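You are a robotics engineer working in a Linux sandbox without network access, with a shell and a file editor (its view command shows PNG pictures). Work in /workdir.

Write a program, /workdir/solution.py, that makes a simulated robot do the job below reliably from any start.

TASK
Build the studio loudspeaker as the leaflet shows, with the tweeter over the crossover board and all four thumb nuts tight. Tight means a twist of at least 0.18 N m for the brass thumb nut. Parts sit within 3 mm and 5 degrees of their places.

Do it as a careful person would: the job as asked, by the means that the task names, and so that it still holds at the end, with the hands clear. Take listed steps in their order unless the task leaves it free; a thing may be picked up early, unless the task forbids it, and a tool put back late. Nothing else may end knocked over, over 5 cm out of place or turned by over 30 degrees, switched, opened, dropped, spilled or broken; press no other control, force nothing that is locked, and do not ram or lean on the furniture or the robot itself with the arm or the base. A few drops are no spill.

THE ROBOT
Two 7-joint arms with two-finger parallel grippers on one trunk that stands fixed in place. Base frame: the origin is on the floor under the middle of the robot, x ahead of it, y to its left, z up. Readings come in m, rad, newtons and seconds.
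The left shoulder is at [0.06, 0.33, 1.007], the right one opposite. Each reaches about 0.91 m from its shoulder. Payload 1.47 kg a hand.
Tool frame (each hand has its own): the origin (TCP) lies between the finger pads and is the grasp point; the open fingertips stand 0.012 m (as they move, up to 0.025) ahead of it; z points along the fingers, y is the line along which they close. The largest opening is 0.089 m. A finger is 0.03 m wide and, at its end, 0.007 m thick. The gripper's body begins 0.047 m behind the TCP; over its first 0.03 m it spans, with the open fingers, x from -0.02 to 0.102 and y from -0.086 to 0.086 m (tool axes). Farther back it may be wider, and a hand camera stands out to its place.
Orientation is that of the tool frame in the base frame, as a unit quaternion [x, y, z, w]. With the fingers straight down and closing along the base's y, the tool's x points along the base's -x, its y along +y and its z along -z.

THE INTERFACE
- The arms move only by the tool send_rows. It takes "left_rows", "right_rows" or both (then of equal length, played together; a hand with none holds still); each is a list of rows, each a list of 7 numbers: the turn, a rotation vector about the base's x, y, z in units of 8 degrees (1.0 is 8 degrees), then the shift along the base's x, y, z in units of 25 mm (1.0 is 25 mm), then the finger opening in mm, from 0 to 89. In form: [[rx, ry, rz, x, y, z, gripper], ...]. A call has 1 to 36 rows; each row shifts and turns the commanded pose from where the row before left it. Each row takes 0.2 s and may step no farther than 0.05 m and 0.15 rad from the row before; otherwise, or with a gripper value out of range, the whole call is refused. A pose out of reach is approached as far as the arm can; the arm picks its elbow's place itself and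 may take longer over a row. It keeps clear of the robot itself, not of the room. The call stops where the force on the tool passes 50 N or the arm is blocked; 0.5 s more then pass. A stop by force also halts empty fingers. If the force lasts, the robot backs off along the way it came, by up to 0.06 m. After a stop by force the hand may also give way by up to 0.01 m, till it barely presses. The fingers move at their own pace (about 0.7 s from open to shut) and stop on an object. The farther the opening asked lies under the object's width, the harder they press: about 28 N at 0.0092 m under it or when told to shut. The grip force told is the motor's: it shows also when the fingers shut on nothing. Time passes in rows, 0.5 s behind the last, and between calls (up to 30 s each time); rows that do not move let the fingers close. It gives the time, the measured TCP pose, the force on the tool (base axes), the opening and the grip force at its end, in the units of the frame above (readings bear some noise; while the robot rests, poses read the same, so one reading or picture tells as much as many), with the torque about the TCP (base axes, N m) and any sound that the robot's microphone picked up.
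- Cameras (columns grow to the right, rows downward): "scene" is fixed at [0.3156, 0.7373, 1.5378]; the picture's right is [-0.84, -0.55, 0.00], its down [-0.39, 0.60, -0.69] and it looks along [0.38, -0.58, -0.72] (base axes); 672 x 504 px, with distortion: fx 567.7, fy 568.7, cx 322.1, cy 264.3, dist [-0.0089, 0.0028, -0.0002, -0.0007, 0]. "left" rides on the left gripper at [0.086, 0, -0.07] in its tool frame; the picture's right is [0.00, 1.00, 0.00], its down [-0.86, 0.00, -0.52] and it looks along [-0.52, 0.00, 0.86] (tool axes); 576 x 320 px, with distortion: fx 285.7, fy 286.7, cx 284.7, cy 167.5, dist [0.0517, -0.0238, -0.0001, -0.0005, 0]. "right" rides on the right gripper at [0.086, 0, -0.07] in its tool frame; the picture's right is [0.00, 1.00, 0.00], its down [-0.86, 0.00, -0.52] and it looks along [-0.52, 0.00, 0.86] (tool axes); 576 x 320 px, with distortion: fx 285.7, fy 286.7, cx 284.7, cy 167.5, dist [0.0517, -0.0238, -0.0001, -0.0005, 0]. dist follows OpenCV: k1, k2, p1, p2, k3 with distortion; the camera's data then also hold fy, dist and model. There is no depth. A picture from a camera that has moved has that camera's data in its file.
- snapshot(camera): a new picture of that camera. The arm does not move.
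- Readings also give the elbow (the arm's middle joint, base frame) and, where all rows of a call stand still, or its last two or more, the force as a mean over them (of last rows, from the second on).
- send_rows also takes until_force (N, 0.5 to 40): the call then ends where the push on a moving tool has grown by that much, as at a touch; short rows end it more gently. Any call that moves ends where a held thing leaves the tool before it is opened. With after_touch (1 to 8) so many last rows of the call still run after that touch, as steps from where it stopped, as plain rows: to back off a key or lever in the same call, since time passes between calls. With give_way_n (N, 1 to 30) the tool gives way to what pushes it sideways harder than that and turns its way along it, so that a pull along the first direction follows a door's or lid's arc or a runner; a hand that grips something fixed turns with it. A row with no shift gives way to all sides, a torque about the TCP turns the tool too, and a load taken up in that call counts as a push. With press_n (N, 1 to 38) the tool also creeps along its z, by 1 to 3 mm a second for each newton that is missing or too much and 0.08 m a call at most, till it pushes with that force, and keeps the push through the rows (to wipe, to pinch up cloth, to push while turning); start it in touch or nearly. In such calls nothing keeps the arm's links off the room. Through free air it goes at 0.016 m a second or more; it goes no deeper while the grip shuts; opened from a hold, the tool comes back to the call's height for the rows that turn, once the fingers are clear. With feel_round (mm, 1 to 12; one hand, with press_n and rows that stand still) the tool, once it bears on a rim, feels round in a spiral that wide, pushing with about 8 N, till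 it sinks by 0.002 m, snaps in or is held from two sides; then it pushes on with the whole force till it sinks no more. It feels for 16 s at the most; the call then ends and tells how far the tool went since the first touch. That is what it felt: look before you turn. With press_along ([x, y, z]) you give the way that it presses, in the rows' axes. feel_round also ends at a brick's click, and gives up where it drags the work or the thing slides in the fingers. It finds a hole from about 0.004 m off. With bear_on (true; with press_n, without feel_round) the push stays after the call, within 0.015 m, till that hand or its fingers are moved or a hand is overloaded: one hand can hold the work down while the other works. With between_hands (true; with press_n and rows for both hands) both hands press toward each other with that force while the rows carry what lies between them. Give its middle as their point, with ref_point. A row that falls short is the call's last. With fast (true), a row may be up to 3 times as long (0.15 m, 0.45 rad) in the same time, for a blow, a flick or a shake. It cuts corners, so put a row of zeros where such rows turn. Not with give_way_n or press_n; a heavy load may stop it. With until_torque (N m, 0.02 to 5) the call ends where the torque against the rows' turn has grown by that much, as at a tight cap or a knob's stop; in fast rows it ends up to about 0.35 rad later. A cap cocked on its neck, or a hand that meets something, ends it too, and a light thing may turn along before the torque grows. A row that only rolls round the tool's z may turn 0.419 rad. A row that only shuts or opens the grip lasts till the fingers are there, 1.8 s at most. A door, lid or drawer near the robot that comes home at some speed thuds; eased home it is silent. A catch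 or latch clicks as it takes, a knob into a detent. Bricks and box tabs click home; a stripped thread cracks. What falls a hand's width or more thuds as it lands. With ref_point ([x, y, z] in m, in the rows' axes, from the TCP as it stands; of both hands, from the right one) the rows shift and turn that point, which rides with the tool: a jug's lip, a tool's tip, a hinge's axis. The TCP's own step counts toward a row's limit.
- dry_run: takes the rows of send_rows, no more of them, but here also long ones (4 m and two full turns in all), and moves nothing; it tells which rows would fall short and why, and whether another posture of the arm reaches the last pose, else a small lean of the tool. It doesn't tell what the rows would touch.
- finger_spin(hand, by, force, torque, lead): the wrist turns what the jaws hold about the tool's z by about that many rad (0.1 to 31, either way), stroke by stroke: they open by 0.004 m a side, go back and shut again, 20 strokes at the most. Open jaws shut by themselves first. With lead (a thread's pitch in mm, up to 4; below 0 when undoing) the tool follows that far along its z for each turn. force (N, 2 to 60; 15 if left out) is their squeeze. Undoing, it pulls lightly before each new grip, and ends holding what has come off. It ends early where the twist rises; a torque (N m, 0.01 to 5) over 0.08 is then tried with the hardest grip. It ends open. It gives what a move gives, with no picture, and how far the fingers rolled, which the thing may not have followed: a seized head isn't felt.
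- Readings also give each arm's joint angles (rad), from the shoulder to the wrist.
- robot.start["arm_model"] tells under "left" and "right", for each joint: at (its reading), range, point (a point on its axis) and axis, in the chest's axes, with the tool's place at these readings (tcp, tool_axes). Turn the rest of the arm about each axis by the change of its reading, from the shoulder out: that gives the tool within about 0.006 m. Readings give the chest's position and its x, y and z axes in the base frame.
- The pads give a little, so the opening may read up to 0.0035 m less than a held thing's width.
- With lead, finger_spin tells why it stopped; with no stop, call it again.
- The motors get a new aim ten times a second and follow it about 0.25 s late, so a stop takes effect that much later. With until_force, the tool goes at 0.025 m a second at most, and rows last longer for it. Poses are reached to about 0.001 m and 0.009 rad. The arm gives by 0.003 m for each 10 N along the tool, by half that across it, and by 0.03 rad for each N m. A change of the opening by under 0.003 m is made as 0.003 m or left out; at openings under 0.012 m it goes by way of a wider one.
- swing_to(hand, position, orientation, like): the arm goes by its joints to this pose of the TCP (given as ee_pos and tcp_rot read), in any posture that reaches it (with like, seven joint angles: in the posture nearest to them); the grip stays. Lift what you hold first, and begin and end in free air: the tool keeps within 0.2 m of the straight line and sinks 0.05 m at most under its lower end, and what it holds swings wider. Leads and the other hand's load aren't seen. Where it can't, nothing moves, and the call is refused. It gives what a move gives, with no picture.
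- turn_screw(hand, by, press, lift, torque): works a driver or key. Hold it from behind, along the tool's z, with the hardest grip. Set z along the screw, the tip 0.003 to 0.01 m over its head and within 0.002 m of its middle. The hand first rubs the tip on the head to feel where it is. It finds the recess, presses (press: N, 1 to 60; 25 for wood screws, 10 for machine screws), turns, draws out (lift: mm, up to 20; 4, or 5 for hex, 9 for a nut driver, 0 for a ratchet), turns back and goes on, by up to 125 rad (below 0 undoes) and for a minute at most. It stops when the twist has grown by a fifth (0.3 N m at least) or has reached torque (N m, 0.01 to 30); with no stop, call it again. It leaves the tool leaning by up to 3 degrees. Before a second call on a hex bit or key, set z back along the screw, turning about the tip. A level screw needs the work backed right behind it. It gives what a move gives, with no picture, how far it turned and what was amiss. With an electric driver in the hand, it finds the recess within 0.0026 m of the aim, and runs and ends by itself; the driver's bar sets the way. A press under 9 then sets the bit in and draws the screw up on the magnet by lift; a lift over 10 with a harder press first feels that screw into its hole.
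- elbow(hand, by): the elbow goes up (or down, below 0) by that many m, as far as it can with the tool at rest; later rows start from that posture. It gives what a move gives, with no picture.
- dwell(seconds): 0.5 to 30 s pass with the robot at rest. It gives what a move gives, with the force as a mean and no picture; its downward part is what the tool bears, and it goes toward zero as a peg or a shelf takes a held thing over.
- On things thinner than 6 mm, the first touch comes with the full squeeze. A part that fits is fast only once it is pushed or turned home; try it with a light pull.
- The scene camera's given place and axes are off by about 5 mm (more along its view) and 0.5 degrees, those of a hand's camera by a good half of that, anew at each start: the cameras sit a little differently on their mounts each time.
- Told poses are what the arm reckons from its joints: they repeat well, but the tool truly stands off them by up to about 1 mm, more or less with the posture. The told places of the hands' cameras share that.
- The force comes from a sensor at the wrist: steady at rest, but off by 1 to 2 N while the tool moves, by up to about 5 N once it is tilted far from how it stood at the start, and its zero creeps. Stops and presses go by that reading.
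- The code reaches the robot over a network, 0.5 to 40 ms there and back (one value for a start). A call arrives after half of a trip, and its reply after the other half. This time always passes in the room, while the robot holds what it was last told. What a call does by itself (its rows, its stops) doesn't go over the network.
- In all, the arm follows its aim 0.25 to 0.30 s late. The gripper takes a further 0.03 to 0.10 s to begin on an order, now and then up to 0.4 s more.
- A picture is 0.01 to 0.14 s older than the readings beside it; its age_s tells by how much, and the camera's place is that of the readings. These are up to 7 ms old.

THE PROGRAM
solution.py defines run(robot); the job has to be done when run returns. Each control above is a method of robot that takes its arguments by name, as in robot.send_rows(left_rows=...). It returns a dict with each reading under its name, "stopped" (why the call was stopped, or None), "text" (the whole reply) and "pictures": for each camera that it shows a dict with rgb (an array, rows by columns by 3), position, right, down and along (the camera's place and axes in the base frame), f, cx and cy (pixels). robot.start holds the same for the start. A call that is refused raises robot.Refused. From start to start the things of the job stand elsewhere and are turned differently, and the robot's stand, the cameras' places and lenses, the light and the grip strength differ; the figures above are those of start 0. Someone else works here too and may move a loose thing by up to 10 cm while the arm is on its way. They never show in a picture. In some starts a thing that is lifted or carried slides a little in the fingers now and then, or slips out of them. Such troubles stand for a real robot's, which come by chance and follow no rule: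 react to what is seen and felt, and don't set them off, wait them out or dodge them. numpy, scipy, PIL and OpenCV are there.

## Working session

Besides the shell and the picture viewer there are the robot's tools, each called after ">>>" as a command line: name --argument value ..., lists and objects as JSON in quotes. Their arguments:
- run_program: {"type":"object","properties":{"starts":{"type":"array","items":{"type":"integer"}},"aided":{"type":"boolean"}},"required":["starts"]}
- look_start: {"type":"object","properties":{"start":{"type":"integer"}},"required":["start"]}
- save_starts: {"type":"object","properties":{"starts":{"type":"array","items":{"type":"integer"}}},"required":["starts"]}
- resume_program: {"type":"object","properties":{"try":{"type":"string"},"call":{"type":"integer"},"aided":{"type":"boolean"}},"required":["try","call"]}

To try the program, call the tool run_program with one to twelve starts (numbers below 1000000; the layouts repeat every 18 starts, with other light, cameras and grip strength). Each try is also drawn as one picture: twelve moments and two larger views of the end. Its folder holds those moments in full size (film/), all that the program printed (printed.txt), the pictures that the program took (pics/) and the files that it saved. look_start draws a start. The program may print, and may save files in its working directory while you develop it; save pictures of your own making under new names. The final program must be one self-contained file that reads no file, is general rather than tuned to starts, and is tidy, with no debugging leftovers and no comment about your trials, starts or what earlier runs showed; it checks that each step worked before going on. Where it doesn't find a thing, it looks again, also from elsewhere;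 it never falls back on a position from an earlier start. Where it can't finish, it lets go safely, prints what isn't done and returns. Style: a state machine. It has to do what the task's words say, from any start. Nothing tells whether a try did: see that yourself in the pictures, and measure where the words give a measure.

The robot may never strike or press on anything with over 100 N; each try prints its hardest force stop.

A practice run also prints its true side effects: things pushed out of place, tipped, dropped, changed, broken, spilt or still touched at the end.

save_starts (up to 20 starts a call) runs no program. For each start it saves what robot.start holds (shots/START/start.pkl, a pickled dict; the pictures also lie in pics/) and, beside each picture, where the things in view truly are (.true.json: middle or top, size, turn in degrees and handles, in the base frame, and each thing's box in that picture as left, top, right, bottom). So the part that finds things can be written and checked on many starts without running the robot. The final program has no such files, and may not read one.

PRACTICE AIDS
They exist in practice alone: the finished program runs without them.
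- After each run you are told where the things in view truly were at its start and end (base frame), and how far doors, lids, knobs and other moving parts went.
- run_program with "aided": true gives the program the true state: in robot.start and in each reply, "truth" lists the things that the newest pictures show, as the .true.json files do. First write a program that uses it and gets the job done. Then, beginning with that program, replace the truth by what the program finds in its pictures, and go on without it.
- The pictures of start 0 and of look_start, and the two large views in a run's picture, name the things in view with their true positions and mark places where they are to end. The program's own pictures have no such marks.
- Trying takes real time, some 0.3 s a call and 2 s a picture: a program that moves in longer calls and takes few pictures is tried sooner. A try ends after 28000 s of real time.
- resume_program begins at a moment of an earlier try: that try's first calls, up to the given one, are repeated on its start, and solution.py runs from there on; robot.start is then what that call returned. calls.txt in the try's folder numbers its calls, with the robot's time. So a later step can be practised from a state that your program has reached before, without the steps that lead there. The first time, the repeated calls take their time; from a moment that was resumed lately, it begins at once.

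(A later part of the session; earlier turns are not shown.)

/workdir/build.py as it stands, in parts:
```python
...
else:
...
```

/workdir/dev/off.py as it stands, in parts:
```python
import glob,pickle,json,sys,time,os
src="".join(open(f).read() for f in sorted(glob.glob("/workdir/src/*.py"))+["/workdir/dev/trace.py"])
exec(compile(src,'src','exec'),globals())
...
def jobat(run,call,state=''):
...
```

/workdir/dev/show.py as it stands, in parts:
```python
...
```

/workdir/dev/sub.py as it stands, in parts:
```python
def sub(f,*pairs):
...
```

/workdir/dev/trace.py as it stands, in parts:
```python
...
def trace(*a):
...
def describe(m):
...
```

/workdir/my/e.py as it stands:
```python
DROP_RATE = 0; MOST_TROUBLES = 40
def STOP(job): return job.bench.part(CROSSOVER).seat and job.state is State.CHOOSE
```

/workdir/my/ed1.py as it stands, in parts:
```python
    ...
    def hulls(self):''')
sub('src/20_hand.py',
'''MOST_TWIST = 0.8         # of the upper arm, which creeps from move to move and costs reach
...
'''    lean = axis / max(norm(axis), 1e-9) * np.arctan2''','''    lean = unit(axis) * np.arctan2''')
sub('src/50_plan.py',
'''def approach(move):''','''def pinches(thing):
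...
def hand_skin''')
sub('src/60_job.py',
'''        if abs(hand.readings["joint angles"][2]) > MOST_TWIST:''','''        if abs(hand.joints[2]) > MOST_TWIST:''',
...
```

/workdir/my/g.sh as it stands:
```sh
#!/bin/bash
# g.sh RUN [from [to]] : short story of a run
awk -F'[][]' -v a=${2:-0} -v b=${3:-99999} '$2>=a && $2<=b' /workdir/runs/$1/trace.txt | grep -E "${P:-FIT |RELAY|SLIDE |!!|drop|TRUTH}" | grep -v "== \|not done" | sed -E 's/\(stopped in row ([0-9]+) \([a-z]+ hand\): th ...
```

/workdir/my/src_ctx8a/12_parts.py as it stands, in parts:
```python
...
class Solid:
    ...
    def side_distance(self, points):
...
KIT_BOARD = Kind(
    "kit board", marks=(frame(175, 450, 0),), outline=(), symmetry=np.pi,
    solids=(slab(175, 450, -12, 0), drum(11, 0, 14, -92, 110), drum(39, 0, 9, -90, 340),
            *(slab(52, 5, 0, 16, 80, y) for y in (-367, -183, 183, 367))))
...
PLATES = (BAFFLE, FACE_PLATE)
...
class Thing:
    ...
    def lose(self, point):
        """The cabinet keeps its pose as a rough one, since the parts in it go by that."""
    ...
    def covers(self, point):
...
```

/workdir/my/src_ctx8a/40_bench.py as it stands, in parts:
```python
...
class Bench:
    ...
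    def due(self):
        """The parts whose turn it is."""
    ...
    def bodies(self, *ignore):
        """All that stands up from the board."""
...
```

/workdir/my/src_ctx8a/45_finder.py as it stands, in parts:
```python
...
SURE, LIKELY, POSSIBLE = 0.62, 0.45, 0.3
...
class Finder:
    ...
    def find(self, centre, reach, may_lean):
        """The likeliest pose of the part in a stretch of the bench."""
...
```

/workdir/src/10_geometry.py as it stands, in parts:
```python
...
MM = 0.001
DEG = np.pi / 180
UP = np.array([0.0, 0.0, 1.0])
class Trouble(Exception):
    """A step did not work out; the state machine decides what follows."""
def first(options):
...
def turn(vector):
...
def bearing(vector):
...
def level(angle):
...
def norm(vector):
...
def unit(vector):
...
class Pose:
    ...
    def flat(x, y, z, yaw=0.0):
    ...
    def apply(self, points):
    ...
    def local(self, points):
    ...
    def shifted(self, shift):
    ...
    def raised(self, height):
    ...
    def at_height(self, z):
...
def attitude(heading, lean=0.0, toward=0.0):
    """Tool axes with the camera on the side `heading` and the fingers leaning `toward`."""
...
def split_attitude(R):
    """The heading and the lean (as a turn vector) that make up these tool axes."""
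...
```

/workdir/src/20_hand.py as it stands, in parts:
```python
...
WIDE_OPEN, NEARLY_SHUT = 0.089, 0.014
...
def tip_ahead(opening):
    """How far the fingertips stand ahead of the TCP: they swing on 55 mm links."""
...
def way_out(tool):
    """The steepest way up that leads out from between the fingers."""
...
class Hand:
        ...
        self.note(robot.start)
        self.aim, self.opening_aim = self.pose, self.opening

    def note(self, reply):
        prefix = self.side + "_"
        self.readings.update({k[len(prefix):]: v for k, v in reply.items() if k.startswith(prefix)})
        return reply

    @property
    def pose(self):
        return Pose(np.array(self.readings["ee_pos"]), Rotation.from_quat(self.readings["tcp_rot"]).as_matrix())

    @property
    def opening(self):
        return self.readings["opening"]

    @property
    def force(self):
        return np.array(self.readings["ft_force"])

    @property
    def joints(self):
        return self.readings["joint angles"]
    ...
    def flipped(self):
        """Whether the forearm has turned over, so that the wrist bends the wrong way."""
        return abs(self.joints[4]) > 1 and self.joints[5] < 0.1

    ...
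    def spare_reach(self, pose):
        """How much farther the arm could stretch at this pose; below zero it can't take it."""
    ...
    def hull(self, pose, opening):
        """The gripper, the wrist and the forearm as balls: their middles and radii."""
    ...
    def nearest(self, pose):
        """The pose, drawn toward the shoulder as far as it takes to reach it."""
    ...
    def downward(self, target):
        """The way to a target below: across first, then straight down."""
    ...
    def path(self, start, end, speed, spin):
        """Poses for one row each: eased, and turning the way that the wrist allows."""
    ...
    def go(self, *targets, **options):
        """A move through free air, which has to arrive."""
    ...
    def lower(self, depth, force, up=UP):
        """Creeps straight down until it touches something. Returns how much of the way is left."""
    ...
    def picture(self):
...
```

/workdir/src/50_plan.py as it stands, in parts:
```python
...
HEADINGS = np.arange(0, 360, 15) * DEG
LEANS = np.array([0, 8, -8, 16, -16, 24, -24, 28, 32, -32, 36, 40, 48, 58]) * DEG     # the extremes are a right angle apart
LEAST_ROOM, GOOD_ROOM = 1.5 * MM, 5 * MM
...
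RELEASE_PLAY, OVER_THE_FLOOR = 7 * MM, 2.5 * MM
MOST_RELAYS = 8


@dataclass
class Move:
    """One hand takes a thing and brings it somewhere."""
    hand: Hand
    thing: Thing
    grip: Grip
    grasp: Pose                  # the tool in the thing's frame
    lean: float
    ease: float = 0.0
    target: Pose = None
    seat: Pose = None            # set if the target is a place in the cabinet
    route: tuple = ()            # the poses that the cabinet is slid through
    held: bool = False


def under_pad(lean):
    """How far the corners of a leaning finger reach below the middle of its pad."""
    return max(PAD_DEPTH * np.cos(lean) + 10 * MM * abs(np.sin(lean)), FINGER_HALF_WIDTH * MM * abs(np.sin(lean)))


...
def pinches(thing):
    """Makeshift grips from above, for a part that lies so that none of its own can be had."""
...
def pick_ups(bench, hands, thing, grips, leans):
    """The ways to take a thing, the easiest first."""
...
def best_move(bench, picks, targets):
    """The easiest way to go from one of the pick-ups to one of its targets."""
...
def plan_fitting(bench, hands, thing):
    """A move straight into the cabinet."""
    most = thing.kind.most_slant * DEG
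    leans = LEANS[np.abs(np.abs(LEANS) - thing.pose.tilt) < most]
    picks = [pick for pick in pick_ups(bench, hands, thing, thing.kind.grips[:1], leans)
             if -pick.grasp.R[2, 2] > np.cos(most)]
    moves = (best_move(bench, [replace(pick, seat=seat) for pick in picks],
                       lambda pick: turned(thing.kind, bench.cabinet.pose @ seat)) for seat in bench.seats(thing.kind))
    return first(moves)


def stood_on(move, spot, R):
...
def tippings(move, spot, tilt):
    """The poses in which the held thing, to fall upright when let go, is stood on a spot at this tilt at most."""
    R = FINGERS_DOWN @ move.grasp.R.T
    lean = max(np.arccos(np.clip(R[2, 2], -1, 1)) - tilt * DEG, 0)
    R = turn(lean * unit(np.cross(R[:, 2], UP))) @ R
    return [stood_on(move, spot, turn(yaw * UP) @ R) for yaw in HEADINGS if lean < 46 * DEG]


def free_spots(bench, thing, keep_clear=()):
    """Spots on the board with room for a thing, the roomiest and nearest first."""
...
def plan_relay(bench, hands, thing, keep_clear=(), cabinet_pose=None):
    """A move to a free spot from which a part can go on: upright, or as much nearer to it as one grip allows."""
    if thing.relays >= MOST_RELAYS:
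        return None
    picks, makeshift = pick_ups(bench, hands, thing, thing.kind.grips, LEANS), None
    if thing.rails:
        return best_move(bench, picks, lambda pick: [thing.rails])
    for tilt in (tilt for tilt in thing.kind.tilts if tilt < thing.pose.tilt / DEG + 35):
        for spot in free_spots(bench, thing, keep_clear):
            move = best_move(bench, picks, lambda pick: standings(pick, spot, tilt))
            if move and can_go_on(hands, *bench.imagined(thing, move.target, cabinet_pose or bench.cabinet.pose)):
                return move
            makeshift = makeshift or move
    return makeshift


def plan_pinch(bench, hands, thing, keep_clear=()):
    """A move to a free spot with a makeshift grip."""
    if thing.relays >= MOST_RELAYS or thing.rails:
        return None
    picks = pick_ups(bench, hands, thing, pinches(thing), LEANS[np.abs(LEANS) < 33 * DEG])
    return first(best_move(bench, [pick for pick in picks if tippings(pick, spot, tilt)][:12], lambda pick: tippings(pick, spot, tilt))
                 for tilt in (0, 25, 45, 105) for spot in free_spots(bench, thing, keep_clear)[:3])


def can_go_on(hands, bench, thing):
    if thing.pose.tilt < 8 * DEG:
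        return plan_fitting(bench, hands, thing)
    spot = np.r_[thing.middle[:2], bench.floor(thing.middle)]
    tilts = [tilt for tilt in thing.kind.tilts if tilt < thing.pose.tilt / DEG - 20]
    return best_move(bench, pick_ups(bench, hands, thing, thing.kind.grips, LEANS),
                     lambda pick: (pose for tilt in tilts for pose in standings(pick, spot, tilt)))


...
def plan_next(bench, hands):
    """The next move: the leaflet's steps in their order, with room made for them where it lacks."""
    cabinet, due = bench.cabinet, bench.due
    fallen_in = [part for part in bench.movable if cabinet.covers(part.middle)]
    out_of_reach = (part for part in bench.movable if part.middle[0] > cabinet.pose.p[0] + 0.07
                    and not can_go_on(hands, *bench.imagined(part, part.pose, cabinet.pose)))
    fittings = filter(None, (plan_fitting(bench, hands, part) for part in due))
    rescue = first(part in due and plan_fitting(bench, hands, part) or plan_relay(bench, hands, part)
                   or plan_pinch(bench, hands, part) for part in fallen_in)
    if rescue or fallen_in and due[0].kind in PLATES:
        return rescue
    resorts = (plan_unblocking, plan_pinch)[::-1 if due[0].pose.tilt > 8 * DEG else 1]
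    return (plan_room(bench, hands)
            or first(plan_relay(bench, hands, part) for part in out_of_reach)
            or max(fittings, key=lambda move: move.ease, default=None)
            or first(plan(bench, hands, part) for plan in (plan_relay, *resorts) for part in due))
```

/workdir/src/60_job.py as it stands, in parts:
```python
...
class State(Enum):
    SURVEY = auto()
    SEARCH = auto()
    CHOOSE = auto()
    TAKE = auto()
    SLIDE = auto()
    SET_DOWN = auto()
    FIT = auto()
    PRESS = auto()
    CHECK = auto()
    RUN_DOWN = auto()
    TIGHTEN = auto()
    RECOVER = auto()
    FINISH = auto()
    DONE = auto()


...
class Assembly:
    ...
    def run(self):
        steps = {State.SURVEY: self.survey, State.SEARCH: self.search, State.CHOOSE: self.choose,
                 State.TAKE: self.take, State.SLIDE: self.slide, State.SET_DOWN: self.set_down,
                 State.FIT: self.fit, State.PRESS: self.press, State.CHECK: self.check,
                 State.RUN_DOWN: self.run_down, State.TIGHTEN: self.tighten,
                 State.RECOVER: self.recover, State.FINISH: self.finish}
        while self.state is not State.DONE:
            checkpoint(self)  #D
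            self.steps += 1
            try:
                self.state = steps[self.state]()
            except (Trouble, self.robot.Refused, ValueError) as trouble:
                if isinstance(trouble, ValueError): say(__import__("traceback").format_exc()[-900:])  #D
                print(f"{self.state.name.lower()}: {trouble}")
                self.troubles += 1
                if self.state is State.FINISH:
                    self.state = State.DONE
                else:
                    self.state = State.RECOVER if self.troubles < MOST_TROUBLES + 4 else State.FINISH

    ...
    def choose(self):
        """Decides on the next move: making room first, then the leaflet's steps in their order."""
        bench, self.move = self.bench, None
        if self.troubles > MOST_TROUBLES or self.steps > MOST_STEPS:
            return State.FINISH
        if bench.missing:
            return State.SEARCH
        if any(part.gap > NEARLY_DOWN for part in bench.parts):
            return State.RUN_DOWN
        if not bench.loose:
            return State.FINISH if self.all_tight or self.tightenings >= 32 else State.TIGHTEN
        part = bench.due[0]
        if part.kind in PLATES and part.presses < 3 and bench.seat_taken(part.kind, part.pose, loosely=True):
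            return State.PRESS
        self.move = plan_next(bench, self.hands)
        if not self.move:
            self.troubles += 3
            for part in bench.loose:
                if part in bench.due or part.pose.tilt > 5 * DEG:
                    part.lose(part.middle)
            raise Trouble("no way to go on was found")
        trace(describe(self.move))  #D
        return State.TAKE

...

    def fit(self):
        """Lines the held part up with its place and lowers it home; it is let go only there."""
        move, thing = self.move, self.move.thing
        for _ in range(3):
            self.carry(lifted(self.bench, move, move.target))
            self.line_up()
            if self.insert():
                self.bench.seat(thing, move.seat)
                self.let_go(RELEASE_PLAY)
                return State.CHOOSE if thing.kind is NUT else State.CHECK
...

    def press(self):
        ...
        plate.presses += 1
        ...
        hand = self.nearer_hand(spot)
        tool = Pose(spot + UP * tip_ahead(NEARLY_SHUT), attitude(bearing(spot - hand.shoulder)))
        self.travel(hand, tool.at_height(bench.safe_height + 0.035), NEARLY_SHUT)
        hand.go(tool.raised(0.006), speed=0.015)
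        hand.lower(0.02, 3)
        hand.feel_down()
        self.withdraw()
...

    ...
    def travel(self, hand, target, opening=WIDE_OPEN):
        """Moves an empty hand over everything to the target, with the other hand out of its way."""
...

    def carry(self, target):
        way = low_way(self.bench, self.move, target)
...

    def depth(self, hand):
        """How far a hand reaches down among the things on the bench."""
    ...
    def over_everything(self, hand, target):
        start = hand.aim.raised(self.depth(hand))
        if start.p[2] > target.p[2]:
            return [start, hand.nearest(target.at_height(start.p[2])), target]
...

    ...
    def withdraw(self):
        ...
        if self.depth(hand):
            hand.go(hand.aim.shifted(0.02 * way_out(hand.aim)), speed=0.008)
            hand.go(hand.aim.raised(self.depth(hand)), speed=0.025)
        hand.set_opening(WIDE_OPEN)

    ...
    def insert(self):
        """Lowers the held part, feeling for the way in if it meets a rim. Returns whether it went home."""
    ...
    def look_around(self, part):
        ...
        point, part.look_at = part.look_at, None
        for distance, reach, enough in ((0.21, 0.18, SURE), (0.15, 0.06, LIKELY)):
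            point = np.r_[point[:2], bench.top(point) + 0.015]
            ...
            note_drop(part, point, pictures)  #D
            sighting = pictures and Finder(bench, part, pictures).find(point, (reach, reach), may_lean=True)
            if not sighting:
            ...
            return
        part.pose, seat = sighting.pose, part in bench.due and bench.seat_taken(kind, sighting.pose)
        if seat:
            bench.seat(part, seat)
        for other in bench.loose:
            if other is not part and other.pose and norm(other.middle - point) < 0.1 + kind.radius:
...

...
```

View /workdir/my/a.png

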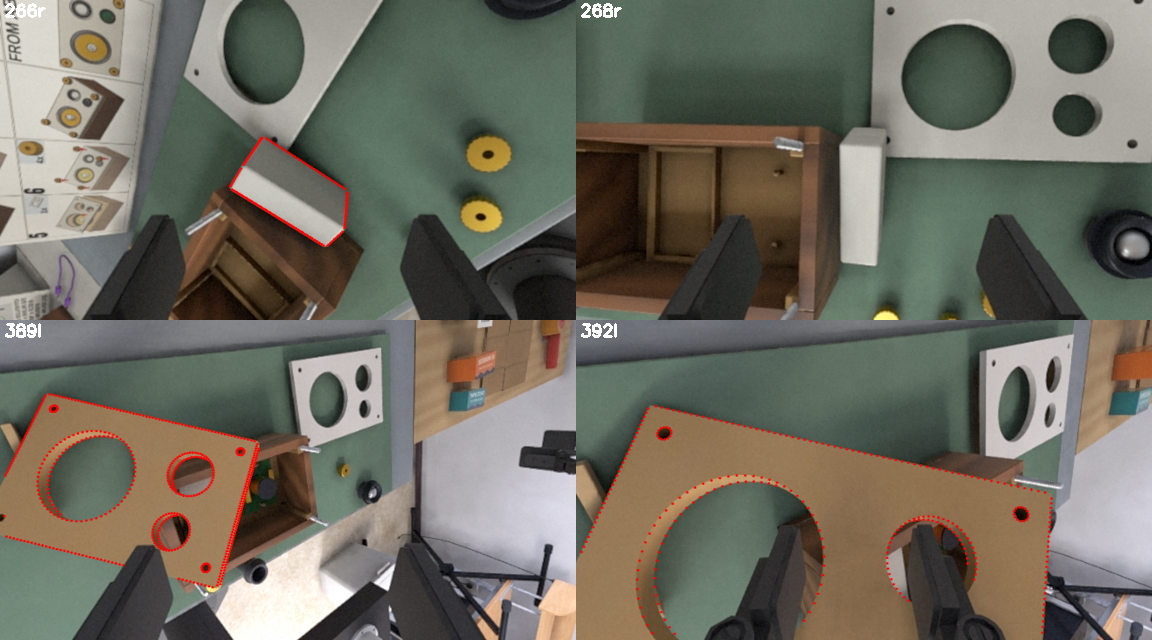

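```bash
cd /workdir && cat > my/ed2.py <<'E'
import sys; sys.path.insert(0,'/workdir/dev')
from sub import sub
sub('src/20_hand.py','abs(self.joints[4]) > 1 and','abs(self.joints[4]) > np.pi / 2 and')
sub('src/40_bench.py',
'''    @property
    def missing(self):''','''    @property
    def fallen_in(self):
        """The loose parts that lie in the cabinet or on it."""
        return [part for part in self.movable if self.cabinet.covers(part.middle)]

    @property
    def missing(self):''')
sub('src/50_plan.py',
'''    picks, makeshift = pick_ups(bench, hands, thing, thing.kind.grips, LEANS), None
''','''    picks, second_best = pick_ups(bench, hands, thing, thing.kind.grips, LEANS), None
''',
'''            makeshift = makeshift or move
    return makeshift
''','''            if keep_clear or thing in bench.fallen_in or tilt < thing.pose.tilt / DEG - 20:
                second_best = second_best or move
    return second_best
''',
'''    """A move to a free spot with a makeshift grip."""''','''    """A move to a free spot with any grip that can be had."""''',
'''    picks = pick_ups(bench, hands, thing, pinches(thing), LEANS[np.abs(LEANS) < 33 * DEG])
    return first(best_move(bench, [pick for pick in picks if tippings(pick, spot, tilt)][:12], lambda pick: tippings(pick, spot, tilt))
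                 for tilt in (0, 25, 45, 105) for spot in free_spots(bench, thing, keep_clear)[:3])
''','''    picks = (pick_ups(bench, hands, thing, thing.kind.grips, LEANS)[:40]
             + pick_ups(bench, hands, thing, pinches(thing), LEANS[np.abs(LEANS) < 33 * DEG]))
    for tilt, spot in product((0, 25, 45, 80, 105), free_spots(bench, thing, keep_clear)[:3]):
        fit_for_it = [pick for pick in picks if tippings(pick, spot, tilt)]
        move = best_move(bench, fit_for_it[:16], lambda pick: tippings(pick, spot, tilt))
        if move:
            return move
    return None


def plan_nudge(bench, hands, thing):
    """A hand, its pose with the fingertips on top of a hemmed-in part, and the shift that gives the part most room."""
    skin, rims = thing.pose.apply(thing.kind.skin), thing.pose.apply(thing.kind.rims)
    top = skin[np.argmax(skin[:, 2] - 0.7 * norm(skin[:, :2] - thing.pose.apply(thing.kind.centre)[:2]))]
    around = [(pose, solid) for pose, solids in bench.bodies(thing) for solid in solids
              if pose.p[2] + solid.z1 > rims[:, 2].min() + 6 * MM]

    def crowding(shift):
        inland = -KIT_BOARD.solids[0].side_distance(bench.board.pose.local(rims + shift))
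        gaps = np.array([inland, *(solid.side_distance(pose.local(rims + shift)) for pose, solid in around)])
        return np.clip(1 - gaps / 0.03, 0, 2).mean(1).sum()

    def room(hand, tool):
        return min(min(hand.spare_reach(pose), bench.room(*hand.hull(pose, NEARLY_SHUT), thing))
                   for pose in (tool, tool.shifted(shift)))

    shift = min((NUDGE * level(heading) for heading in HEADINGS), key=lambda shift: crowding(shift / 2) + crowding(shift))
    options = [(hand, Pose(top - tip_ahead(NEARLY_SHUT) * R[:, 2], R)) for hand, heading, lean in product(hands, HEADINGS, (0, 0.3))
               for R in [attitude(heading, lean, bearing(top - hand.shoulder))]]
    hand, tool = max(options, key=lambda option: room(*option))
    return (hand, tool, shift) if room(hand, tool) > 0 else None
''',
'MOST_RELAYS = 8\n','MOST_RELAYS = 8\nNUDGE = 0.03\n',
'''    cabinet, due = bench.cabinet, bench.due
    fallen_in = [part for part in bench.movable if cabinet.covers(part.middle)]
''','''    cabinet, due, fallen_in = bench.cabinet, bench.due, bench.fallen_in
''')
sub('src/60_job.py',
'''    SET_DOWN = auto()
''','''    SET_DOWN = auto()
    NUDGE = auto()
''',
'''                 State.FIT: self.fit, State.PRESS: self.press, State.CHECK: self.check,
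''','''                 State.NUDGE: self.nudge, State.FIT: self.fit, State.PRESS: self.press, State.CHECK: self.check,
''',
'''            self.troubles += 3
            for part in bench.loose:
                if part in bench.due or part.pose.tilt > 5 * DEG:
                    part.lose(part.middle)
            raise Trouble("no way to go on was found")
''','''            return State.NUDGE
''',
'''    def fit(self):''','''    def nudge(self):
        """No grip can be had: the fingertips draw the part that holds things up to where it has more room."""
        bench, self.troubles = self.bench, self.troubles + 2
        part = (bench.fallen_in + bench.due)[0]
        plan = part.kind not in PLATES and plan_nudge(bench, self.hands, part)
        trace("NUDGE", part.kind.name, part.middle, plan and plan[2])  #D
        for doubtful in bench.loose:
            if doubtful is part or doubtful.pose.tilt > 5 * DEG:
                doubtful.lose(doubtful.middle)
        if not plan:
            raise Trouble(f"there is no way to get at the {part.kind.name}")
        hand, tool, shift = plan
        self.touch(hand, tool)
        hand.move(hand.aim.shifted(shift), speed=0.003, press_n=5, press_along=[0, 0, -1])
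        self.withdraw()
        return State.CHOOSE

    def fit(self):''',
'''        tool = Pose(spot + UP * tip_ahead(NEARLY_SHUT), attitude(bearing(spot - hand.shoulder)))
        self.travel(hand, tool.at_height(bench.safe_height + 0.035), NEARLY_SHUT)
        hand.go(tool.raised(0.006), speed=0.015)
        hand.lower(0.02, 3)
''','''        self.touch(hand, Pose(spot + UP * tip_ahead(NEARLY_SHUT), attitude(bearing(spot - hand.shoulder))))
''',
'''    def carry(self, target):''','''    def touch(self, hand, tool):
        """Brings the nearly shut fingers down onto what they should meet at this pose."""
        self.travel(hand, hand.nearest(tool.at_height(self.bench.safe_height + 0.035)), NEARLY_SHUT)
        hand.go(*hand.downward(tool.raised(0.010)), speed=0.015)
        hand.lower(0.02, 3)

    def carry(self, target):''',
'''        start = hand.aim.raised(self.depth(hand))
''','''        start = hand.nearest(hand.aim.raised(self.depth(hand))) if self.depth(hand) else hand.aim
''',
'''            hand.go(hand.aim.shifted(0.02 * way_out(hand.aim)), speed=0.008)
            hand.go(hand.aim.raised(self.depth(hand)), speed=0.025)
''','''            hand.move(hand.aim.shifted(0.02 * way_out(hand.aim)), speed=0.008)
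            hand.go(self.over_everything(hand, hand.aim)[0], speed=0.025)
''',
'''        for distance, reach, enough in ((0.21, 0.18, SURE), (0.15, 0.06, LIKELY)):''',
'''        for distance, reach, enough in ((0.21, 0.17, SURE), (0.15, 0.05, LIKELY * 0.85 ** part.doubts)):''',
'''.find(point, (reach, reach), may_lean=True)''','''.find(point, [reach + kind.radius] * 2, may_lean=True)''',
'''                break
        else:
            return
        part.pose, seat''','''                break
        else:
            part.doubts += 1
            return
        part.pose, seat''')
E
python3 my/ed2.py && cat > my/t40.py <<'E'
exec(open('/workdir/dev/off.py').read())
job=jobat(sys.argv[1],int(sys.argv[2]),'CHOOSE'); t0=time.time(); b=job.bench
if len(sys.argv)>3:
    for p in b.parts: p.relays=0
m=plan_next(b,job.hands); say(m and describe(m),time.time()-t0); t0=time.time()
n=plan_nudge(b,job.hands,(b.fallen_in+b.due)[0]); say(n and (n[0].side,n[1].p,split_attitude(n[1].R),n[2]),time.time()-t0)
E
export OMP_NUM_THREADS=1; timeout 250 python3 my/t40.py 033_start68 272; timeout 250 python3 my/t40.py 033_start64 888 1;  timeout 250 python3 my/t40.py 031_start57 228
```

```text
None 2.6486711502075195
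('right', array([ 0.6332, -0.1906,  0.8507]), (np.float64(1.5707963267948963), array([ 0., -0.,  0.])), array([-0.0212, -0.0212,  0.    ])) 0.48018789291381836
RELAY tweeter (0.562,-0.348,t180) right gP40 h-0/32>h45/43 ease 9.0 to (0.549,-0.362,t105) 22.159570932388306
('right', array([ 0.5417, -0.3455,  0.8112]), (np.float64(0.0), array([ 0., -0.,  0.])), array([0.03, 0.  , 0.  ])) 0.3708057403564453
RELAY crossover board (0.622,-0.058,t12) right gP37 h74/0>h-0/12 ease 14.6 to (0.532,-0.280,t0) 4.418641567230225
('left', array([ 0.6131, -0.0584,  0.8356]), (np.float64(0.0), array([ 0., -0.,  0.])), array([0.0212, 0.0212, 0.    ])) 0.5739588737487793
```

```bash
cd /workdir && cat > my/ed3.py <<'E'
import sys; sys.path.insert(0,'/workdir/dev')
from sub import sub
sub('src/50_plan.py',
'''    held: bool = False
''','''    held: bool = False

    @property
    def slant(self):
        """The thing's tilt when the fingers point straight down."""
        return np.arccos(np.clip(-self.grasp.R[2, 2], -1, 1))
''',
'''    lean = max(np.arccos(np.clip(R[2, 2], -1, 1)) - tilt * DEG, 0)
    R = turn(lean * unit(np.cross(R[:, 2], UP))) @ R
    return [stood_on(move, spot, turn(yaw * UP) @ R) for yaw in HEADINGS if lean < 46 * DEG]
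''','''    R = turn(max(move.slant - tilt * DEG, 0) * unit(np.cross(R[:, 2], UP))) @ R
    return [stood_on(move, spot, turn(yaw * UP) @ R) for yaw in HEADINGS]
''',
'''LEANS)[:40]
''','''LEANS)
''',
'(0, 25, 45, 80, 105)','(0, 25, 45, 92, 105)',
'''[pick for pick in picks if tippings(pick, spot, tilt)]''','''[pick for pick in picks if pick.slant < tilt * DEG + LEANS.max()]''',
'''    picks = [pick for pick in pick_ups(bench, hands, thing, thing.kind.grips[:1], leans)
             if -pick.grasp.R[2, 2] > np.cos(most)]
''','''    picks = [pick for pick in pick_ups(bench, hands, thing, thing.kind.grips[:1], leans) if pick.slant < most]
''')
E
python3 my/ed3.py; export OMP_NUM_THREADS=1; timeout 250 python3 my/t40.py 033_start64 888 1; echo 'DROP_RATE = 0; MOST_TROUBLES = 40
def STOP(job): return job.bench.part(BLOCK).seat and job.state is State.CHOOSE' > my/e.py; S=CHOOSE python3 build.py dev my/e.py --resume 033_start68 272
```

```text
RELAY tweeter (0.562,-0.348,t180) right g1 h0/32>h60/56 ease 2.2 to (0.552,-0.365,t92) 20.376222848892212
('right', array([ 0.5417, -0.3455,  0.8112]), (np.float64(0.0), array([ 0., -0.,  0.])), array([0.03, 0.  , 0.  ])) 0.3695228099822998
(272, 'CHOOSE')
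```

>>> resume_program --try "033_start68" --call 272 --aided true

```text
start 68: the program ran to its end; ended at 1267 s after 250 calls; force stops 0; side effects: none; picture: runs/034_start68/film.png
truly, at the start (base frame, m): crossover board middle [0.563, 0.17, 0.769], turned -90.0 degrees; damping block middle [0.581, -0.254, 0.767], turned 58.0 degrees; baffle board middle [0.735, 0.245, 0.774], turned -90.0 degrees; woofer middle [0.565, 0.31, 0.784], turned -90.0 degrees; tweeter middle [0.6, -0.402, 0.769], turned 19.0 degrees; bass port tube middle [0.517, 0.103, 0.78], turned 93.0 degrees; loudspeaker face plate middle [0.735, -0.305, 0.772], turned -90.0 degrees; brass thumb nut middle [0.636, 0.171, 0.761], turned 87.0 degrees; brass thumb nut middle [0.515, -0.079, 0.761], turned -22.0 degrees; brass thumb nut middle [0.531, -0.139, 0.761], turned 125.0 degrees; brass thumb nut middle [0.61, 0.09, 0.761], turned 69.0 degrees
truly, at the end (base frame, m): crossover board middle [0.563, 0.17, 0.769], turned -90.0 degrees; damping block middle [0.629, -0.195, 0.794], turned 179.0 degrees; baffle board middle [0.735, 0.245, 0.774], turned -90.0 degrees; woofer middle [0.565, 0.31, 0.784], turned -90.0 degrees; tweeter middle [0.6, -0.402, 0.769], turned 19.0 degrees; bass port tube middle [0.517, 0.103, 0.78], turned 93.0 degrees; loudspeaker face plate middle [0.735, -0.305, 0.772], turned -90.0 degrees; brass thumb nut middle [0.636, 0.171, 0.761], turned 87.0 degrees; brass thumb nut middle [0.541, -0.309, 0.761], turned -36.0 degrees; brass thumb nut middle [0.512, -0.214, 0.761], turned 108.0 degrees; brass thumb nut middle [0.511, -0.272, 0.761], turned 20.0 degrees; blue patch lead middle [0.805, 0.589, 0.743]; blue patch plug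 middle [0.781, 0.717, 0.747], turned -9.0 degrees; blue patch plug middle [0.829, 0.717, 0.747], turned -165.0 degrees; effects pedal box middle [0.637, -0.82, 0.764], turned -94.0 degrees
[385] take: the fingers did not close on the damping block
[517] not done: the damping block is not in its place
calls 522 pics 66 cpu 233
```

```bash
cd /workdir && export P="FIT |RELAY|SLIDE |NUDGE|!!|drop|found|check|missed|flipped|SLID |set down|grip" W=150; my/g.sh $(ls runs | tail -1) | head -40;  echo 'DROP_RATE = 0; MOST_TROUBLES = 40
def EXPERIMENT(job):
    for p in job.bench.parts: p.relays = 0
    job.troubles = job.steps = 0; job.run()
def STOP(job): return job.bench.part(TWEETER).seat and job.state is State.CHOOSE' > my/e.py; S=CHOOSE python3 build.py dev my/e.py --resume 033_start64 888
```

```text
[272] NUDGE damping block [ 0.6333 -0.1794 0.7964] [-0.02 -0.02 0. ]
[287] drop damping block [ 0.6333 -0.1794 0.7679] truth [0.633, -0.193, 0.795], 90)]
[287] found F 0.74 [ 0.6323 -0.2051 0.7955] 90 ERR [-0.2 2.9 0.7] t90
[287] NUDGE damping block [ 0.6331 -0.1791 0.7957] [-0.02 -0.02 0. ]
[302] drop damping block [ 0.6331 -0.1791 0.7679] truth [0.632, -0.193, 0.795], 90)]
[302] found F 0.74 [ 0.6329 -0.1752 0.796 ] 91 ERR [0.4 2.8 0.8] t90
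[302] NUDGE damping block [ 0.6321 -0.2012 0.7957] [-0.02 -0.02 0. ]
[317] drop damping block [ 0.6321 -0.2012 0.7679] truth [0.632, -0.193, 0.795], 90)]
[317] found F 0.7 [ 0.6328 -0.1755 0.7958] 91 ERR [0.3 2.5 0.6] t90
[317] NUDGE damping block [ 0.632 -0.2015 0.7955] [-0.02 -0.02 0. ]
[332] drop damping block [ 0.632 -0.2015 0.7679] truth [0.632, -0.193, 0.794], 90)]
[332] found F 0.66 [ 0.6329 -0.1751 0.7963] 91 ERR [0.4 2.9 2.1] t90
[332] NUDGE damping block [ 0.6321 -0.2011 0.796 ] [-0.02 -0.02 0. ]
[347] drop damping block [ 0.6321 -0.2011 0.7679] truth [0.632, -0.193, 0.794], 90)]
[347] found F 0.66 [ 0.6325 -0.1755 0.7955] 91 ERR [0.1 2.5 1.4] t90
[347] NUDGE damping block [ 0.6318 -0.2015 0.7952] [-0.02 -0.02 0. ]
[362] drop damping block [ 0.6318 -0.2015 0.7679] truth [0.632, -0.193, 0.794], 90)]
[362] found F 0.64 [ 0.6322 -0.1754 0.7961] 91 ERR [-0.2 2.6 1.8] t90
[362] NUDGE damping block [ 0.6315 -0.2014 0.7957] [-0.02 -0.02 0. ]
[377] drop damping block [ 0.6315 -0.2014 0.7679] truth [0.632, -0.193, 0.794], 90)]
[377] found F 0.73 [ 0.6313 -0.2053 0.7959] 89 ERR [-0.3 2.7 2.2] t90
[377] RELAY damping block (0.631,-0.205,t89) right gP30 h-2/16>h-30/44 ease 0.8 to (0.766,-0.009,t45)
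[385] grip 0.0197 5.5 [0.1 1.2 4.3] [0.3 1.79 2.89] [ 0.742 0.492 -0.538]
[385] !! take: the fingers did not close on the damping block
[397] drop damping block [ 0.6316 -0.1794 0.7679] truth [0.63, -0.195, 0.794], 90)]
[397] found F 0.71 [ 0.6287 -0.2065 0.7947] 89 ERR [-0.9 3.5 0.9] t90
[397] NUDGE damping block [ 0.6294 -0.1805 0.7951] [-0.02 -0.02 0. ]
[412] drop damping block [ 0.6294 -0.1805 0.7679] truth [0.629, -0.195, 0.794], 90)]
[412] found F 0.61 [ 0.6291 -0.1766 0.793 ] 89 ERR [-0.3 3.4 -0.7] t90
[420] drop damping block [ 0.6287 -0.1916 0.7679] truth [0.629, -0.195, 0.794], 90)]
[420] found F 0.68 [ 0.6273 -0.205 0.7939] 91 ERR [-1.2 5. -0.2] t90
[420] NUDGE damping block [ 0.6281 -0.179 0.7936] [-0.02 -0.02 0. ]
[435] drop damping block [ 0.6281 -0.179 0.7679] truth [0.629, -0.195, 0.794], 90)]
[435] found F 0.67 [ 0.6288 -0.1761 0.7912] 90 ERR [-0.6 3.9 -2.7] t90
[435] NUDGE damping block [ 0.6281 -0.2021 0.7913] [-0.02 -0.02 0. ]
[450] drop damping block [ 0.6281 -0.2021 0.7679] truth [0.629, -0.195, 0.794], 90)]
[450] found F 0.73 [ 0.6276 -0.2051 0.7934] 91 ERR [-1. 4.9 -0.7] t90
[450] NUDGE damping block [ 0.6283 -0.1791 0.7932] [-0.02 -0.02 0. ]
[465] drop damping block [ 0.6283 -0.1791 0.7679] truth [0.629, -0.195, 0.794], 90)]
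[465] found F 0.7 [ 0.6276 -0.2062 0.7909] 91 ERR [-1. 3.8 -3.3] t90
(888, 'CHOOSE')
```

>>> resume_program --try "033_start64" --call 888 --aided true

```text
start 64: the program ran to its end; ended at 1950 s after 100 calls; force stops 0; side effects: none; picture: runs/035_start64/film.png
truly, at the start (base frame, m): crossover board middle [0.546, 0.111, 0.769], turned 76.0 degrees; damping block middle [0.614, -0.362, 0.767], turned -176.0 degrees; baffle board middle [0.735, 0.195, 0.774], turned -90.0 degrees; woofer middle [0.589, 0.333, 0.784], turned 83.0 degrees; tweeter middle [0.522, -0.354, 0.769], turned -6.0 degrees; bass port tube middle [0.488, 0.3, 0.78], turned 61.0 degrees; loudspeaker face plate middle [0.735, -0.355, 0.772], turned -90.0 degrees; brass thumb nut middle [0.56, -0.217, 0.761], turned -163.0 degrees; brass thumb nut middle [0.527, -0.085, 0.761], turned -62.0 degrees; brass thumb nut middle [0.549, -0.136, 0.761], turned 165.0 degrees; brass thumb nut middle [0.826, -0.102, 0.761], turned -108.0 degrees; loudspeaker kit board middle [0.655, -0.08, 0.754], turned -90.0 degrees
truly, at the end (base frame, m): crossover board middle [0.61, -0.183, 0.781], turned 90.0 degrees; damping block middle [0.611, -0.087, 0.779], turned -90.0 degrees; baffle board middle [0.611, -0.131, 0.844], turned -90.0 degrees; woofer middle [0.612, -0.093, 0.842], turned 53.0 degrees; tweeter middle [0.634, -0.186, 0.847], turned -130.0 degrees; bass port tube middle [0.488, 0.3, 0.78], turned 61.0 degrees; loudspeaker face plate middle [0.735, -0.355, 0.772], turned -90.0 degrees; brass thumb nut middle [0.593, -0.471, 0.761], turned -142.0 degrees; brass thumb nut middle [0.502, 0.039, 0.761], turned -24.0 degrees; brass thumb nut middle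 [0.532, -0.47, 0.761], turned 90.0 degrees; loudspeaker cabinet middle [0.61, -0.131, 0.814], turned -90.0 degrees; loudspeaker kit board middle [0.655, -0.08, 0.754], turned -90.0 degrees; blue patch lead middle [0.805, 0.539, 0.743]; blue patch plug middle [0.781, 0.667, 0.747], turned -9.0 degrees; blue patch plug middle [0.829, 0.667, 0.747], turned -165.0 degrees; loudspeaker leaflet middle [0.987, -0.025, 0.873], turned -84.0 degrees
[945] fit: the held thing has slipped out
calls 988 pics 25 cpu 41
```

```bash
cd /workdir && export P="FIT |RELAY|SLIDE |NUDGE|!!|drop|found|check|missed|flipped|SLID |set down|grip" W=150; my/g.sh $(ls runs | tail -1) | head -40
```

```text
[888] RELAY tweeter (0.562,-0.348,t180) right g1 h0/32>h60/56 ease 2.2 to (0.552,-0.365,t92)
[897] grip 0.042 28.1 [ 0.3 -1.1 0.1] [ 0.2 -0. -0.35] [-0.18 0.83 0.22]
[902] set down 0.0057 [-0.4 0.1 -0.2]
[915] drop tweeter [ 0.5678 -0.3386 0.7662] truth [0.556, -0.364, 0.777], 70)]
[915] found L 0.76 [ 0.5408 -0.3696 0.77 ] 69 ERR [-0.6 1.7 -0.7] t70
[915] RELAY tweeter (0.541,-0.370,t69) right g0 h26/32>h45/37 ease 4.7 to (0.561,-0.350,t0)
[925] grip 0.0461 28.1 [ 1.3 -0.5 1.8] [0.4705 0.1869 0.0592] [0.04 0.79 0.03]
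[928] SLID ERR [ 0.3 0.9 -0.7] t0
[930] set down 0.0054 [-0.4 -0.3 -0.2]
[935] FIT tweeter (0.562,-0.350,t0) right g0 h-4/0>h15/0 ease 12.9 to (0.633,-0.187,t0)
[943] grip 0.0461 28.3 [ 0.3 -1.8 0.5] [ 0.4509 -0.4049 0.8311] [-0.543 0.4 0.518]
[945] !! fit: the held thing has slipped out
[957] drop tweeter [ 0.5892 -0.3107 0.7662] truth [0.57, -0.337, 0.769], 0)]
[957] found L 0.78 [ 0.5693 -0.3363 0.7512] 0 ERR [-0.7 0.7 -0.3] t0
[957] FIT tweeter (0.569,-0.336,t0) right g0 h0/0>h15/0 ease 12.9 to (0.633,-0.187,t0)
[965] grip 0.0461 27.6 [ 0.3 -1.6 0.7] [ 1.27 -0.09 0.46] [-0.482 0.422 0.49 ]
[988] check 0.73 223 [ 0.3182 0.7936 -0.4629] [-0.18 -0.14 -0. ] ERR [ 0.2 -0.1 -0.3] t0 ERR [ 0.2 -0.1 -0.3] t0 ERR [ 0.2 -0.1 -0.3] t0
```

```bash
cd /workdir && cat > my/e.py <<'E'
def EXPERIMENT(job):
    b=job.bench; part=b.due[0]; hand,tool,shift=plan_nudge(b,job.hands,part)
    job.touch(hand,tool); say('touch',(hand.pose.p-tool.p)/MM,hand.force); hand.picture()
    for i in range(3):
        r=hand.move(hand.aim.shifted(shift/3), speed=0.003, press_n=5, press_along=[0, 0, -1])
        say(r,(hand.pose.p-tool.p)/MM,hand.force); hand.picture()
    job.withdraw(); hand.picture()
E
S=CHOOSE python3 build.py dev my/e.py --resume 033_start68 272
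```

```text
(272, 'CHOOSE')
```

>>> resume_program --try "033_start68" --call 272

```text
start 68: the program ran to its end; ended at 596 s after 14 calls; force stops 0; side effects: none; picture: runs/036_start68/film.png
truly, at the start (base frame, m): crossover board middle [0.563, 0.17, 0.769], turned -90.0 degrees; damping block middle [0.581, -0.254, 0.767], turned 58.0 degrees; baffle board middle [0.735, 0.245, 0.774], turned -90.0 degrees; woofer middle [0.565, 0.31, 0.784], turned -90.0 degrees; tweeter middle [0.6, -0.402, 0.769], turned 19.0 degrees; bass port tube middle [0.517, 0.103, 0.78], turned 93.0 degrees; loudspeaker face plate middle [0.735, -0.305, 0.772], turned -90.0 degrees; brass thumb nut middle [0.636, 0.171, 0.761], turned 87.0 degrees; brass thumb nut middle [0.515, -0.079, 0.761], turned -22.0 degrees; brass thumb nut middle [0.531, -0.139, 0.761], turned 125.0 degrees; brass thumb nut middle [0.61, 0.09, 0.761], turned 69.0 degrees
truly, at the end (base frame, m): crossover board middle [0.563, 0.17, 0.769], turned -90.0 degrees; damping block middle [0.633, -0.193, 0.795], turned 178.0 degrees; baffle board middle [0.735, 0.245, 0.774], turned -90.0 degrees; woofer middle [0.565, 0.31, 0.784], turned -90.0 degrees; tweeter middle [0.6, -0.402, 0.769], turned 19.0 degrees; bass port tube middle [0.517, 0.103, 0.78], turned 93.0 degrees; loudspeaker face plate middle [0.735, -0.305, 0.772], turned -90.0 degrees; brass thumb nut middle [0.636, 0.171, 0.761], turned 87.0 degrees; brass thumb nut middle [0.541, -0.309, 0.761], turned -36.0 degrees; brass thumb nut middle [0.512, -0.214, 0.761], turned 108.0 degrees; brass thumb nut middle [0.511, -0.272, 0.761], turned 20.0 degrees; loudspeaker cabinet middle [0.612, -0.056, 0.814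], turned -90.0 degrees; loudspeaker kit board middle [0.655, -0.03, 0.754], turned -90.0 degrees; blue patch lead middle [0.805, 0.589, 0.743]; blue patch plug middle [0.781, 0.717, 0.747], turned -9.0 degrees; loudspeaker leaflet middle [0.969, -0.016, 0.873], turned -85.0 degrees
touch [ 0.912  -0.433   4.9663] [-0.1 -0.1  1.8]
None [-5.888  -7.533   2.5663] [1.9 1.  3.6]
None [-13.688  -14.733   -0.0337] [1.  0.5 3.2]
None [-21.088  -21.833   -2.5337] [1.4 0.6 1.7]
calls 286 pics 5 cpu 1
```

```bash
cd /workdir && python3 dev/show.py $(ls runs | tail -1) 3 0.7 272-300
```

```text
5
```

View /workdir/my/a.png

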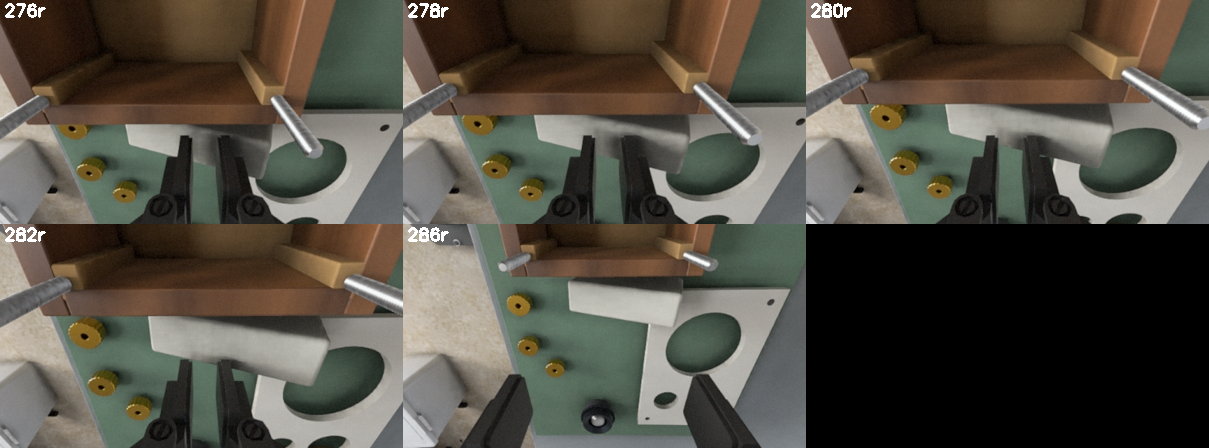

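```bash
cd /workdir && python3 - <<'E'
import re
s=open('src/50_plan.py').read()
a=s.index('def plan_nudge'); b=s.index('def can_go_on')
s=s[:a]+'''def plan_nudge(bench, hands, thing):
    """A hand, its pose with the fingertips beside a hemmed-in part, and the push that gives the part most room."""
    skin, rims = thing.pose.apply(thing.kind.skin), thing.pose.apply(thing.kind.rims)
    around = [(pose, solid) for pose, solids in bench.bodies(thing) for solid in solids
              if pose.p[2] + solid.z1 > rims[:, 2].min() + 6 * MM]

    def crowding(shift):
        inland = -KIT_BOARD.solids[0].side_distance(bench.board.pose.local(rims + shift))
        gaps = np.array([inland - 0.02, *(solid.side_distance(pose.local(rims + shift)) for pose, solid in around)])
        return (np.maximum(1 - gaps / 0.02, 0) ** 2).mean(1).sum()

    def room(hand, tool, shift):
        return min(min(hand.spare_reach(pose), bench.room(*hand.hull(pose, NEARLY_SHUT), thing))
                   for pose in (tool, tool.shifted(shift / 2), tool.shifted(shift)))

    shifts = [length * level(heading) for length in (0.015, 0.03, 0.06) for heading in HEADINGS]
    for shift in sorted(shifts, key=lambda shift: crowding(shift / 2) + crowding(shift))[:30]:
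        axes = Pose.flat(*thing.pose.apply(thing.kind.centre), bearing(shift))
        x, y, z = axes.local(skin).T
        height = max(z[np.abs(y) < 0.01].max() - 0.012, z.min() + 0.005)
        tips = axes.apply((x[(np.abs(y) < 0.016) & (z > height)].min() - 0.019, 0, height))
        attitudes = [attitude(bearing(shift) + heading, lean, bearing(tips - hand.shoulder))
                     for heading in HEADINGS[::6] for lean in (0, 0.3) for hand in hands[:1]]
        best = max(((hand, Pose(tips - tip_ahead(NEARLY_SHUT) * R[:, 2], R), shift + 0.007 * unit(shift))
                    for hand in hands for R in attitudes), key=lambda option: room(*option))
        if room(*best) > LEAST_ROOM:
            return best
    return None


'''+s[b:]
s=s.replace('''[attitude(bearing(shift) + heading, lean, bearing(tips - hand.shoulder))
                     for heading in HEADINGS[::6] for lean in (0, 0.3) for hand in hands[:1]]''','''[attitude(bearing(shift) + heading, lean) for heading in HEADINGS[::6] for lean in (0, 0.3)]''').replace('NUDGE = 0.03\n','')
open('src/50_plan.py','w').write(s)
import sys; sys.path.insert(0,'/workdir/dev')
from sub import sub
sub('src/60_job.py','''the fingertips draw the part''','''the fingertips push the part''',
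'''        self.touch(hand, tool)
        hand.move(hand.aim.shifted(shift), speed=0.003, press_n=5, press_along=[0, 0, -1])
''','''        self.touch(hand, tool)
        hand.move(hand.aim.shifted(shift), speed=0.003, until_force=5)
        hand.move(hand.aim.shifted(-0.005 * unit(shift)))
''',
'''        self.touch(hand, Pose(spot + UP * tip_ahead(NEARLY_SHUT), attitude(bearing(spot - hand.shoulder))))
''','''        self.touch(hand, Pose(spot + UP * (tip_ahead(NEARLY_SHUT) - 0.012), attitude(bearing(spot - hand.shoulder))))
''',
'''        """Brings the nearly shut fingers down onto what they should meet at this pose."""''','''        """Brings the nearly shut fingers down to this pose, or until they meet something."""''',
'''tool.raised(0.010)), speed=0.015)
        hand.lower(0.02, 3)''','''tool.raised(0.02)), speed=0.015)
        hand.lower(0.02, 3)''')
E
export OMP_NUM_THREADS=1; timeout 250 python3 my/t40.py 033_start68 272;  timeout 250 python3 my/t40.py 031_start57 228;  echo 'DROP_RATE = 0; MOST_TROUBLES = 20
def STOP(job): return job.bench.part(BLOCK).seat and job.state is State.CHOOSE' > my/e.py; S=CHOOSE python3 build.py dev my/e.py --resume 033_start68 272
```

```text
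None 3.5862600803375244
('right', array([ 0.6941, -0.1904,  0.8518]), (np.float64(-1.5707963267948968), array([ 0., -0.,  0.])), array([-0.067,  0.   ,  0.   ])) 1.4673326015472412
RELAY crossover board (0.622,-0.058,t12) right gP37 h74/0>h-0/12 ease 14.6 to (0.532,-0.280,t0) 5.4813926219940186
('right', array([ 0.6637, -0.0686,  0.8236]), (np.float64(-0.26179938779914946), array([ 0., -0.,  0.])), array([-0.0357,  0.0096,  0.    ])) 5.21563196182251
(272, 'CHOOSE')
```

>>> resume_program --try "033_start68" --call 272 --aided true

```text
start 68: the program ran to its end; ended at 1196 s after 317 calls; force stops 0; side effects: none; picture: runs/037_start68/film.png
truly, at the start (base frame, m): crossover board middle [0.563, 0.17, 0.769], turned -90.0 degrees; damping block middle [0.581, -0.254, 0.767], turned 58.0 degrees; baffle board middle [0.735, 0.245, 0.774], turned -90.0 degrees; woofer middle [0.565, 0.31, 0.784], turned -90.0 degrees; tweeter middle [0.6, -0.402, 0.769], turned 19.0 degrees; bass port tube middle [0.517, 0.103, 0.78], turned 93.0 degrees; loudspeaker face plate middle [0.735, -0.305, 0.772], turned -90.0 degrees; brass thumb nut middle [0.636, 0.171, 0.761], turned 87.0 degrees; brass thumb nut middle [0.515, -0.079, 0.761], turned -22.0 degrees; brass thumb nut middle [0.531, -0.139, 0.761], turned 125.0 degrees; brass thumb nut middle [0.61, 0.09, 0.761], turned 69.0 degrees
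truly, at the end (base frame, m): crossover board middle [0.563, 0.17, 0.769], turned -90.0 degrees; damping block middle [0.75, -0.03, 0.767], turned -87.0 degrees; baffle board middle [0.735, 0.245, 0.774], turned -90.0 degrees; woofer middle [0.565, 0.31, 0.784], turned -90.0 degrees; tweeter middle [0.6, -0.402, 0.769], turned 19.0 degrees; bass port tube middle [0.517, 0.103, 0.78], turned 93.0 degrees; loudspeaker face plate middle [0.735, -0.305, 0.772], turned -90.0 degrees; brass thumb nut middle [0.636, 0.171, 0.761], turned 87.0 degrees; brass thumb nut middle [0.541, -0.309, 0.761], turned -36.0 degrees; brass thumb nut middle [0.517, -0.452, 0.761], turned 79.0 degrees; brass thumb nut middle [0.511, -0.272, 0.761], turned 20.0 degrees; blue patch lead middle [0.805, 0.589, 0.743]; blue patch plug middle [0.781, 0.717, 0.747], turned -9.0 degrees; blue patch plug middle [0.829, 0.717, 0.747], turned -165.0 degrees; cassette pack middle [0.725, -0.8, 0.775], turned -87.0 degrees; effects pedal box middle [0.637, -0.82, 0.764], turned -94.0 degrees
[585] not done: the damping block is not in its place
calls 589 pics 73 cpu 84
```

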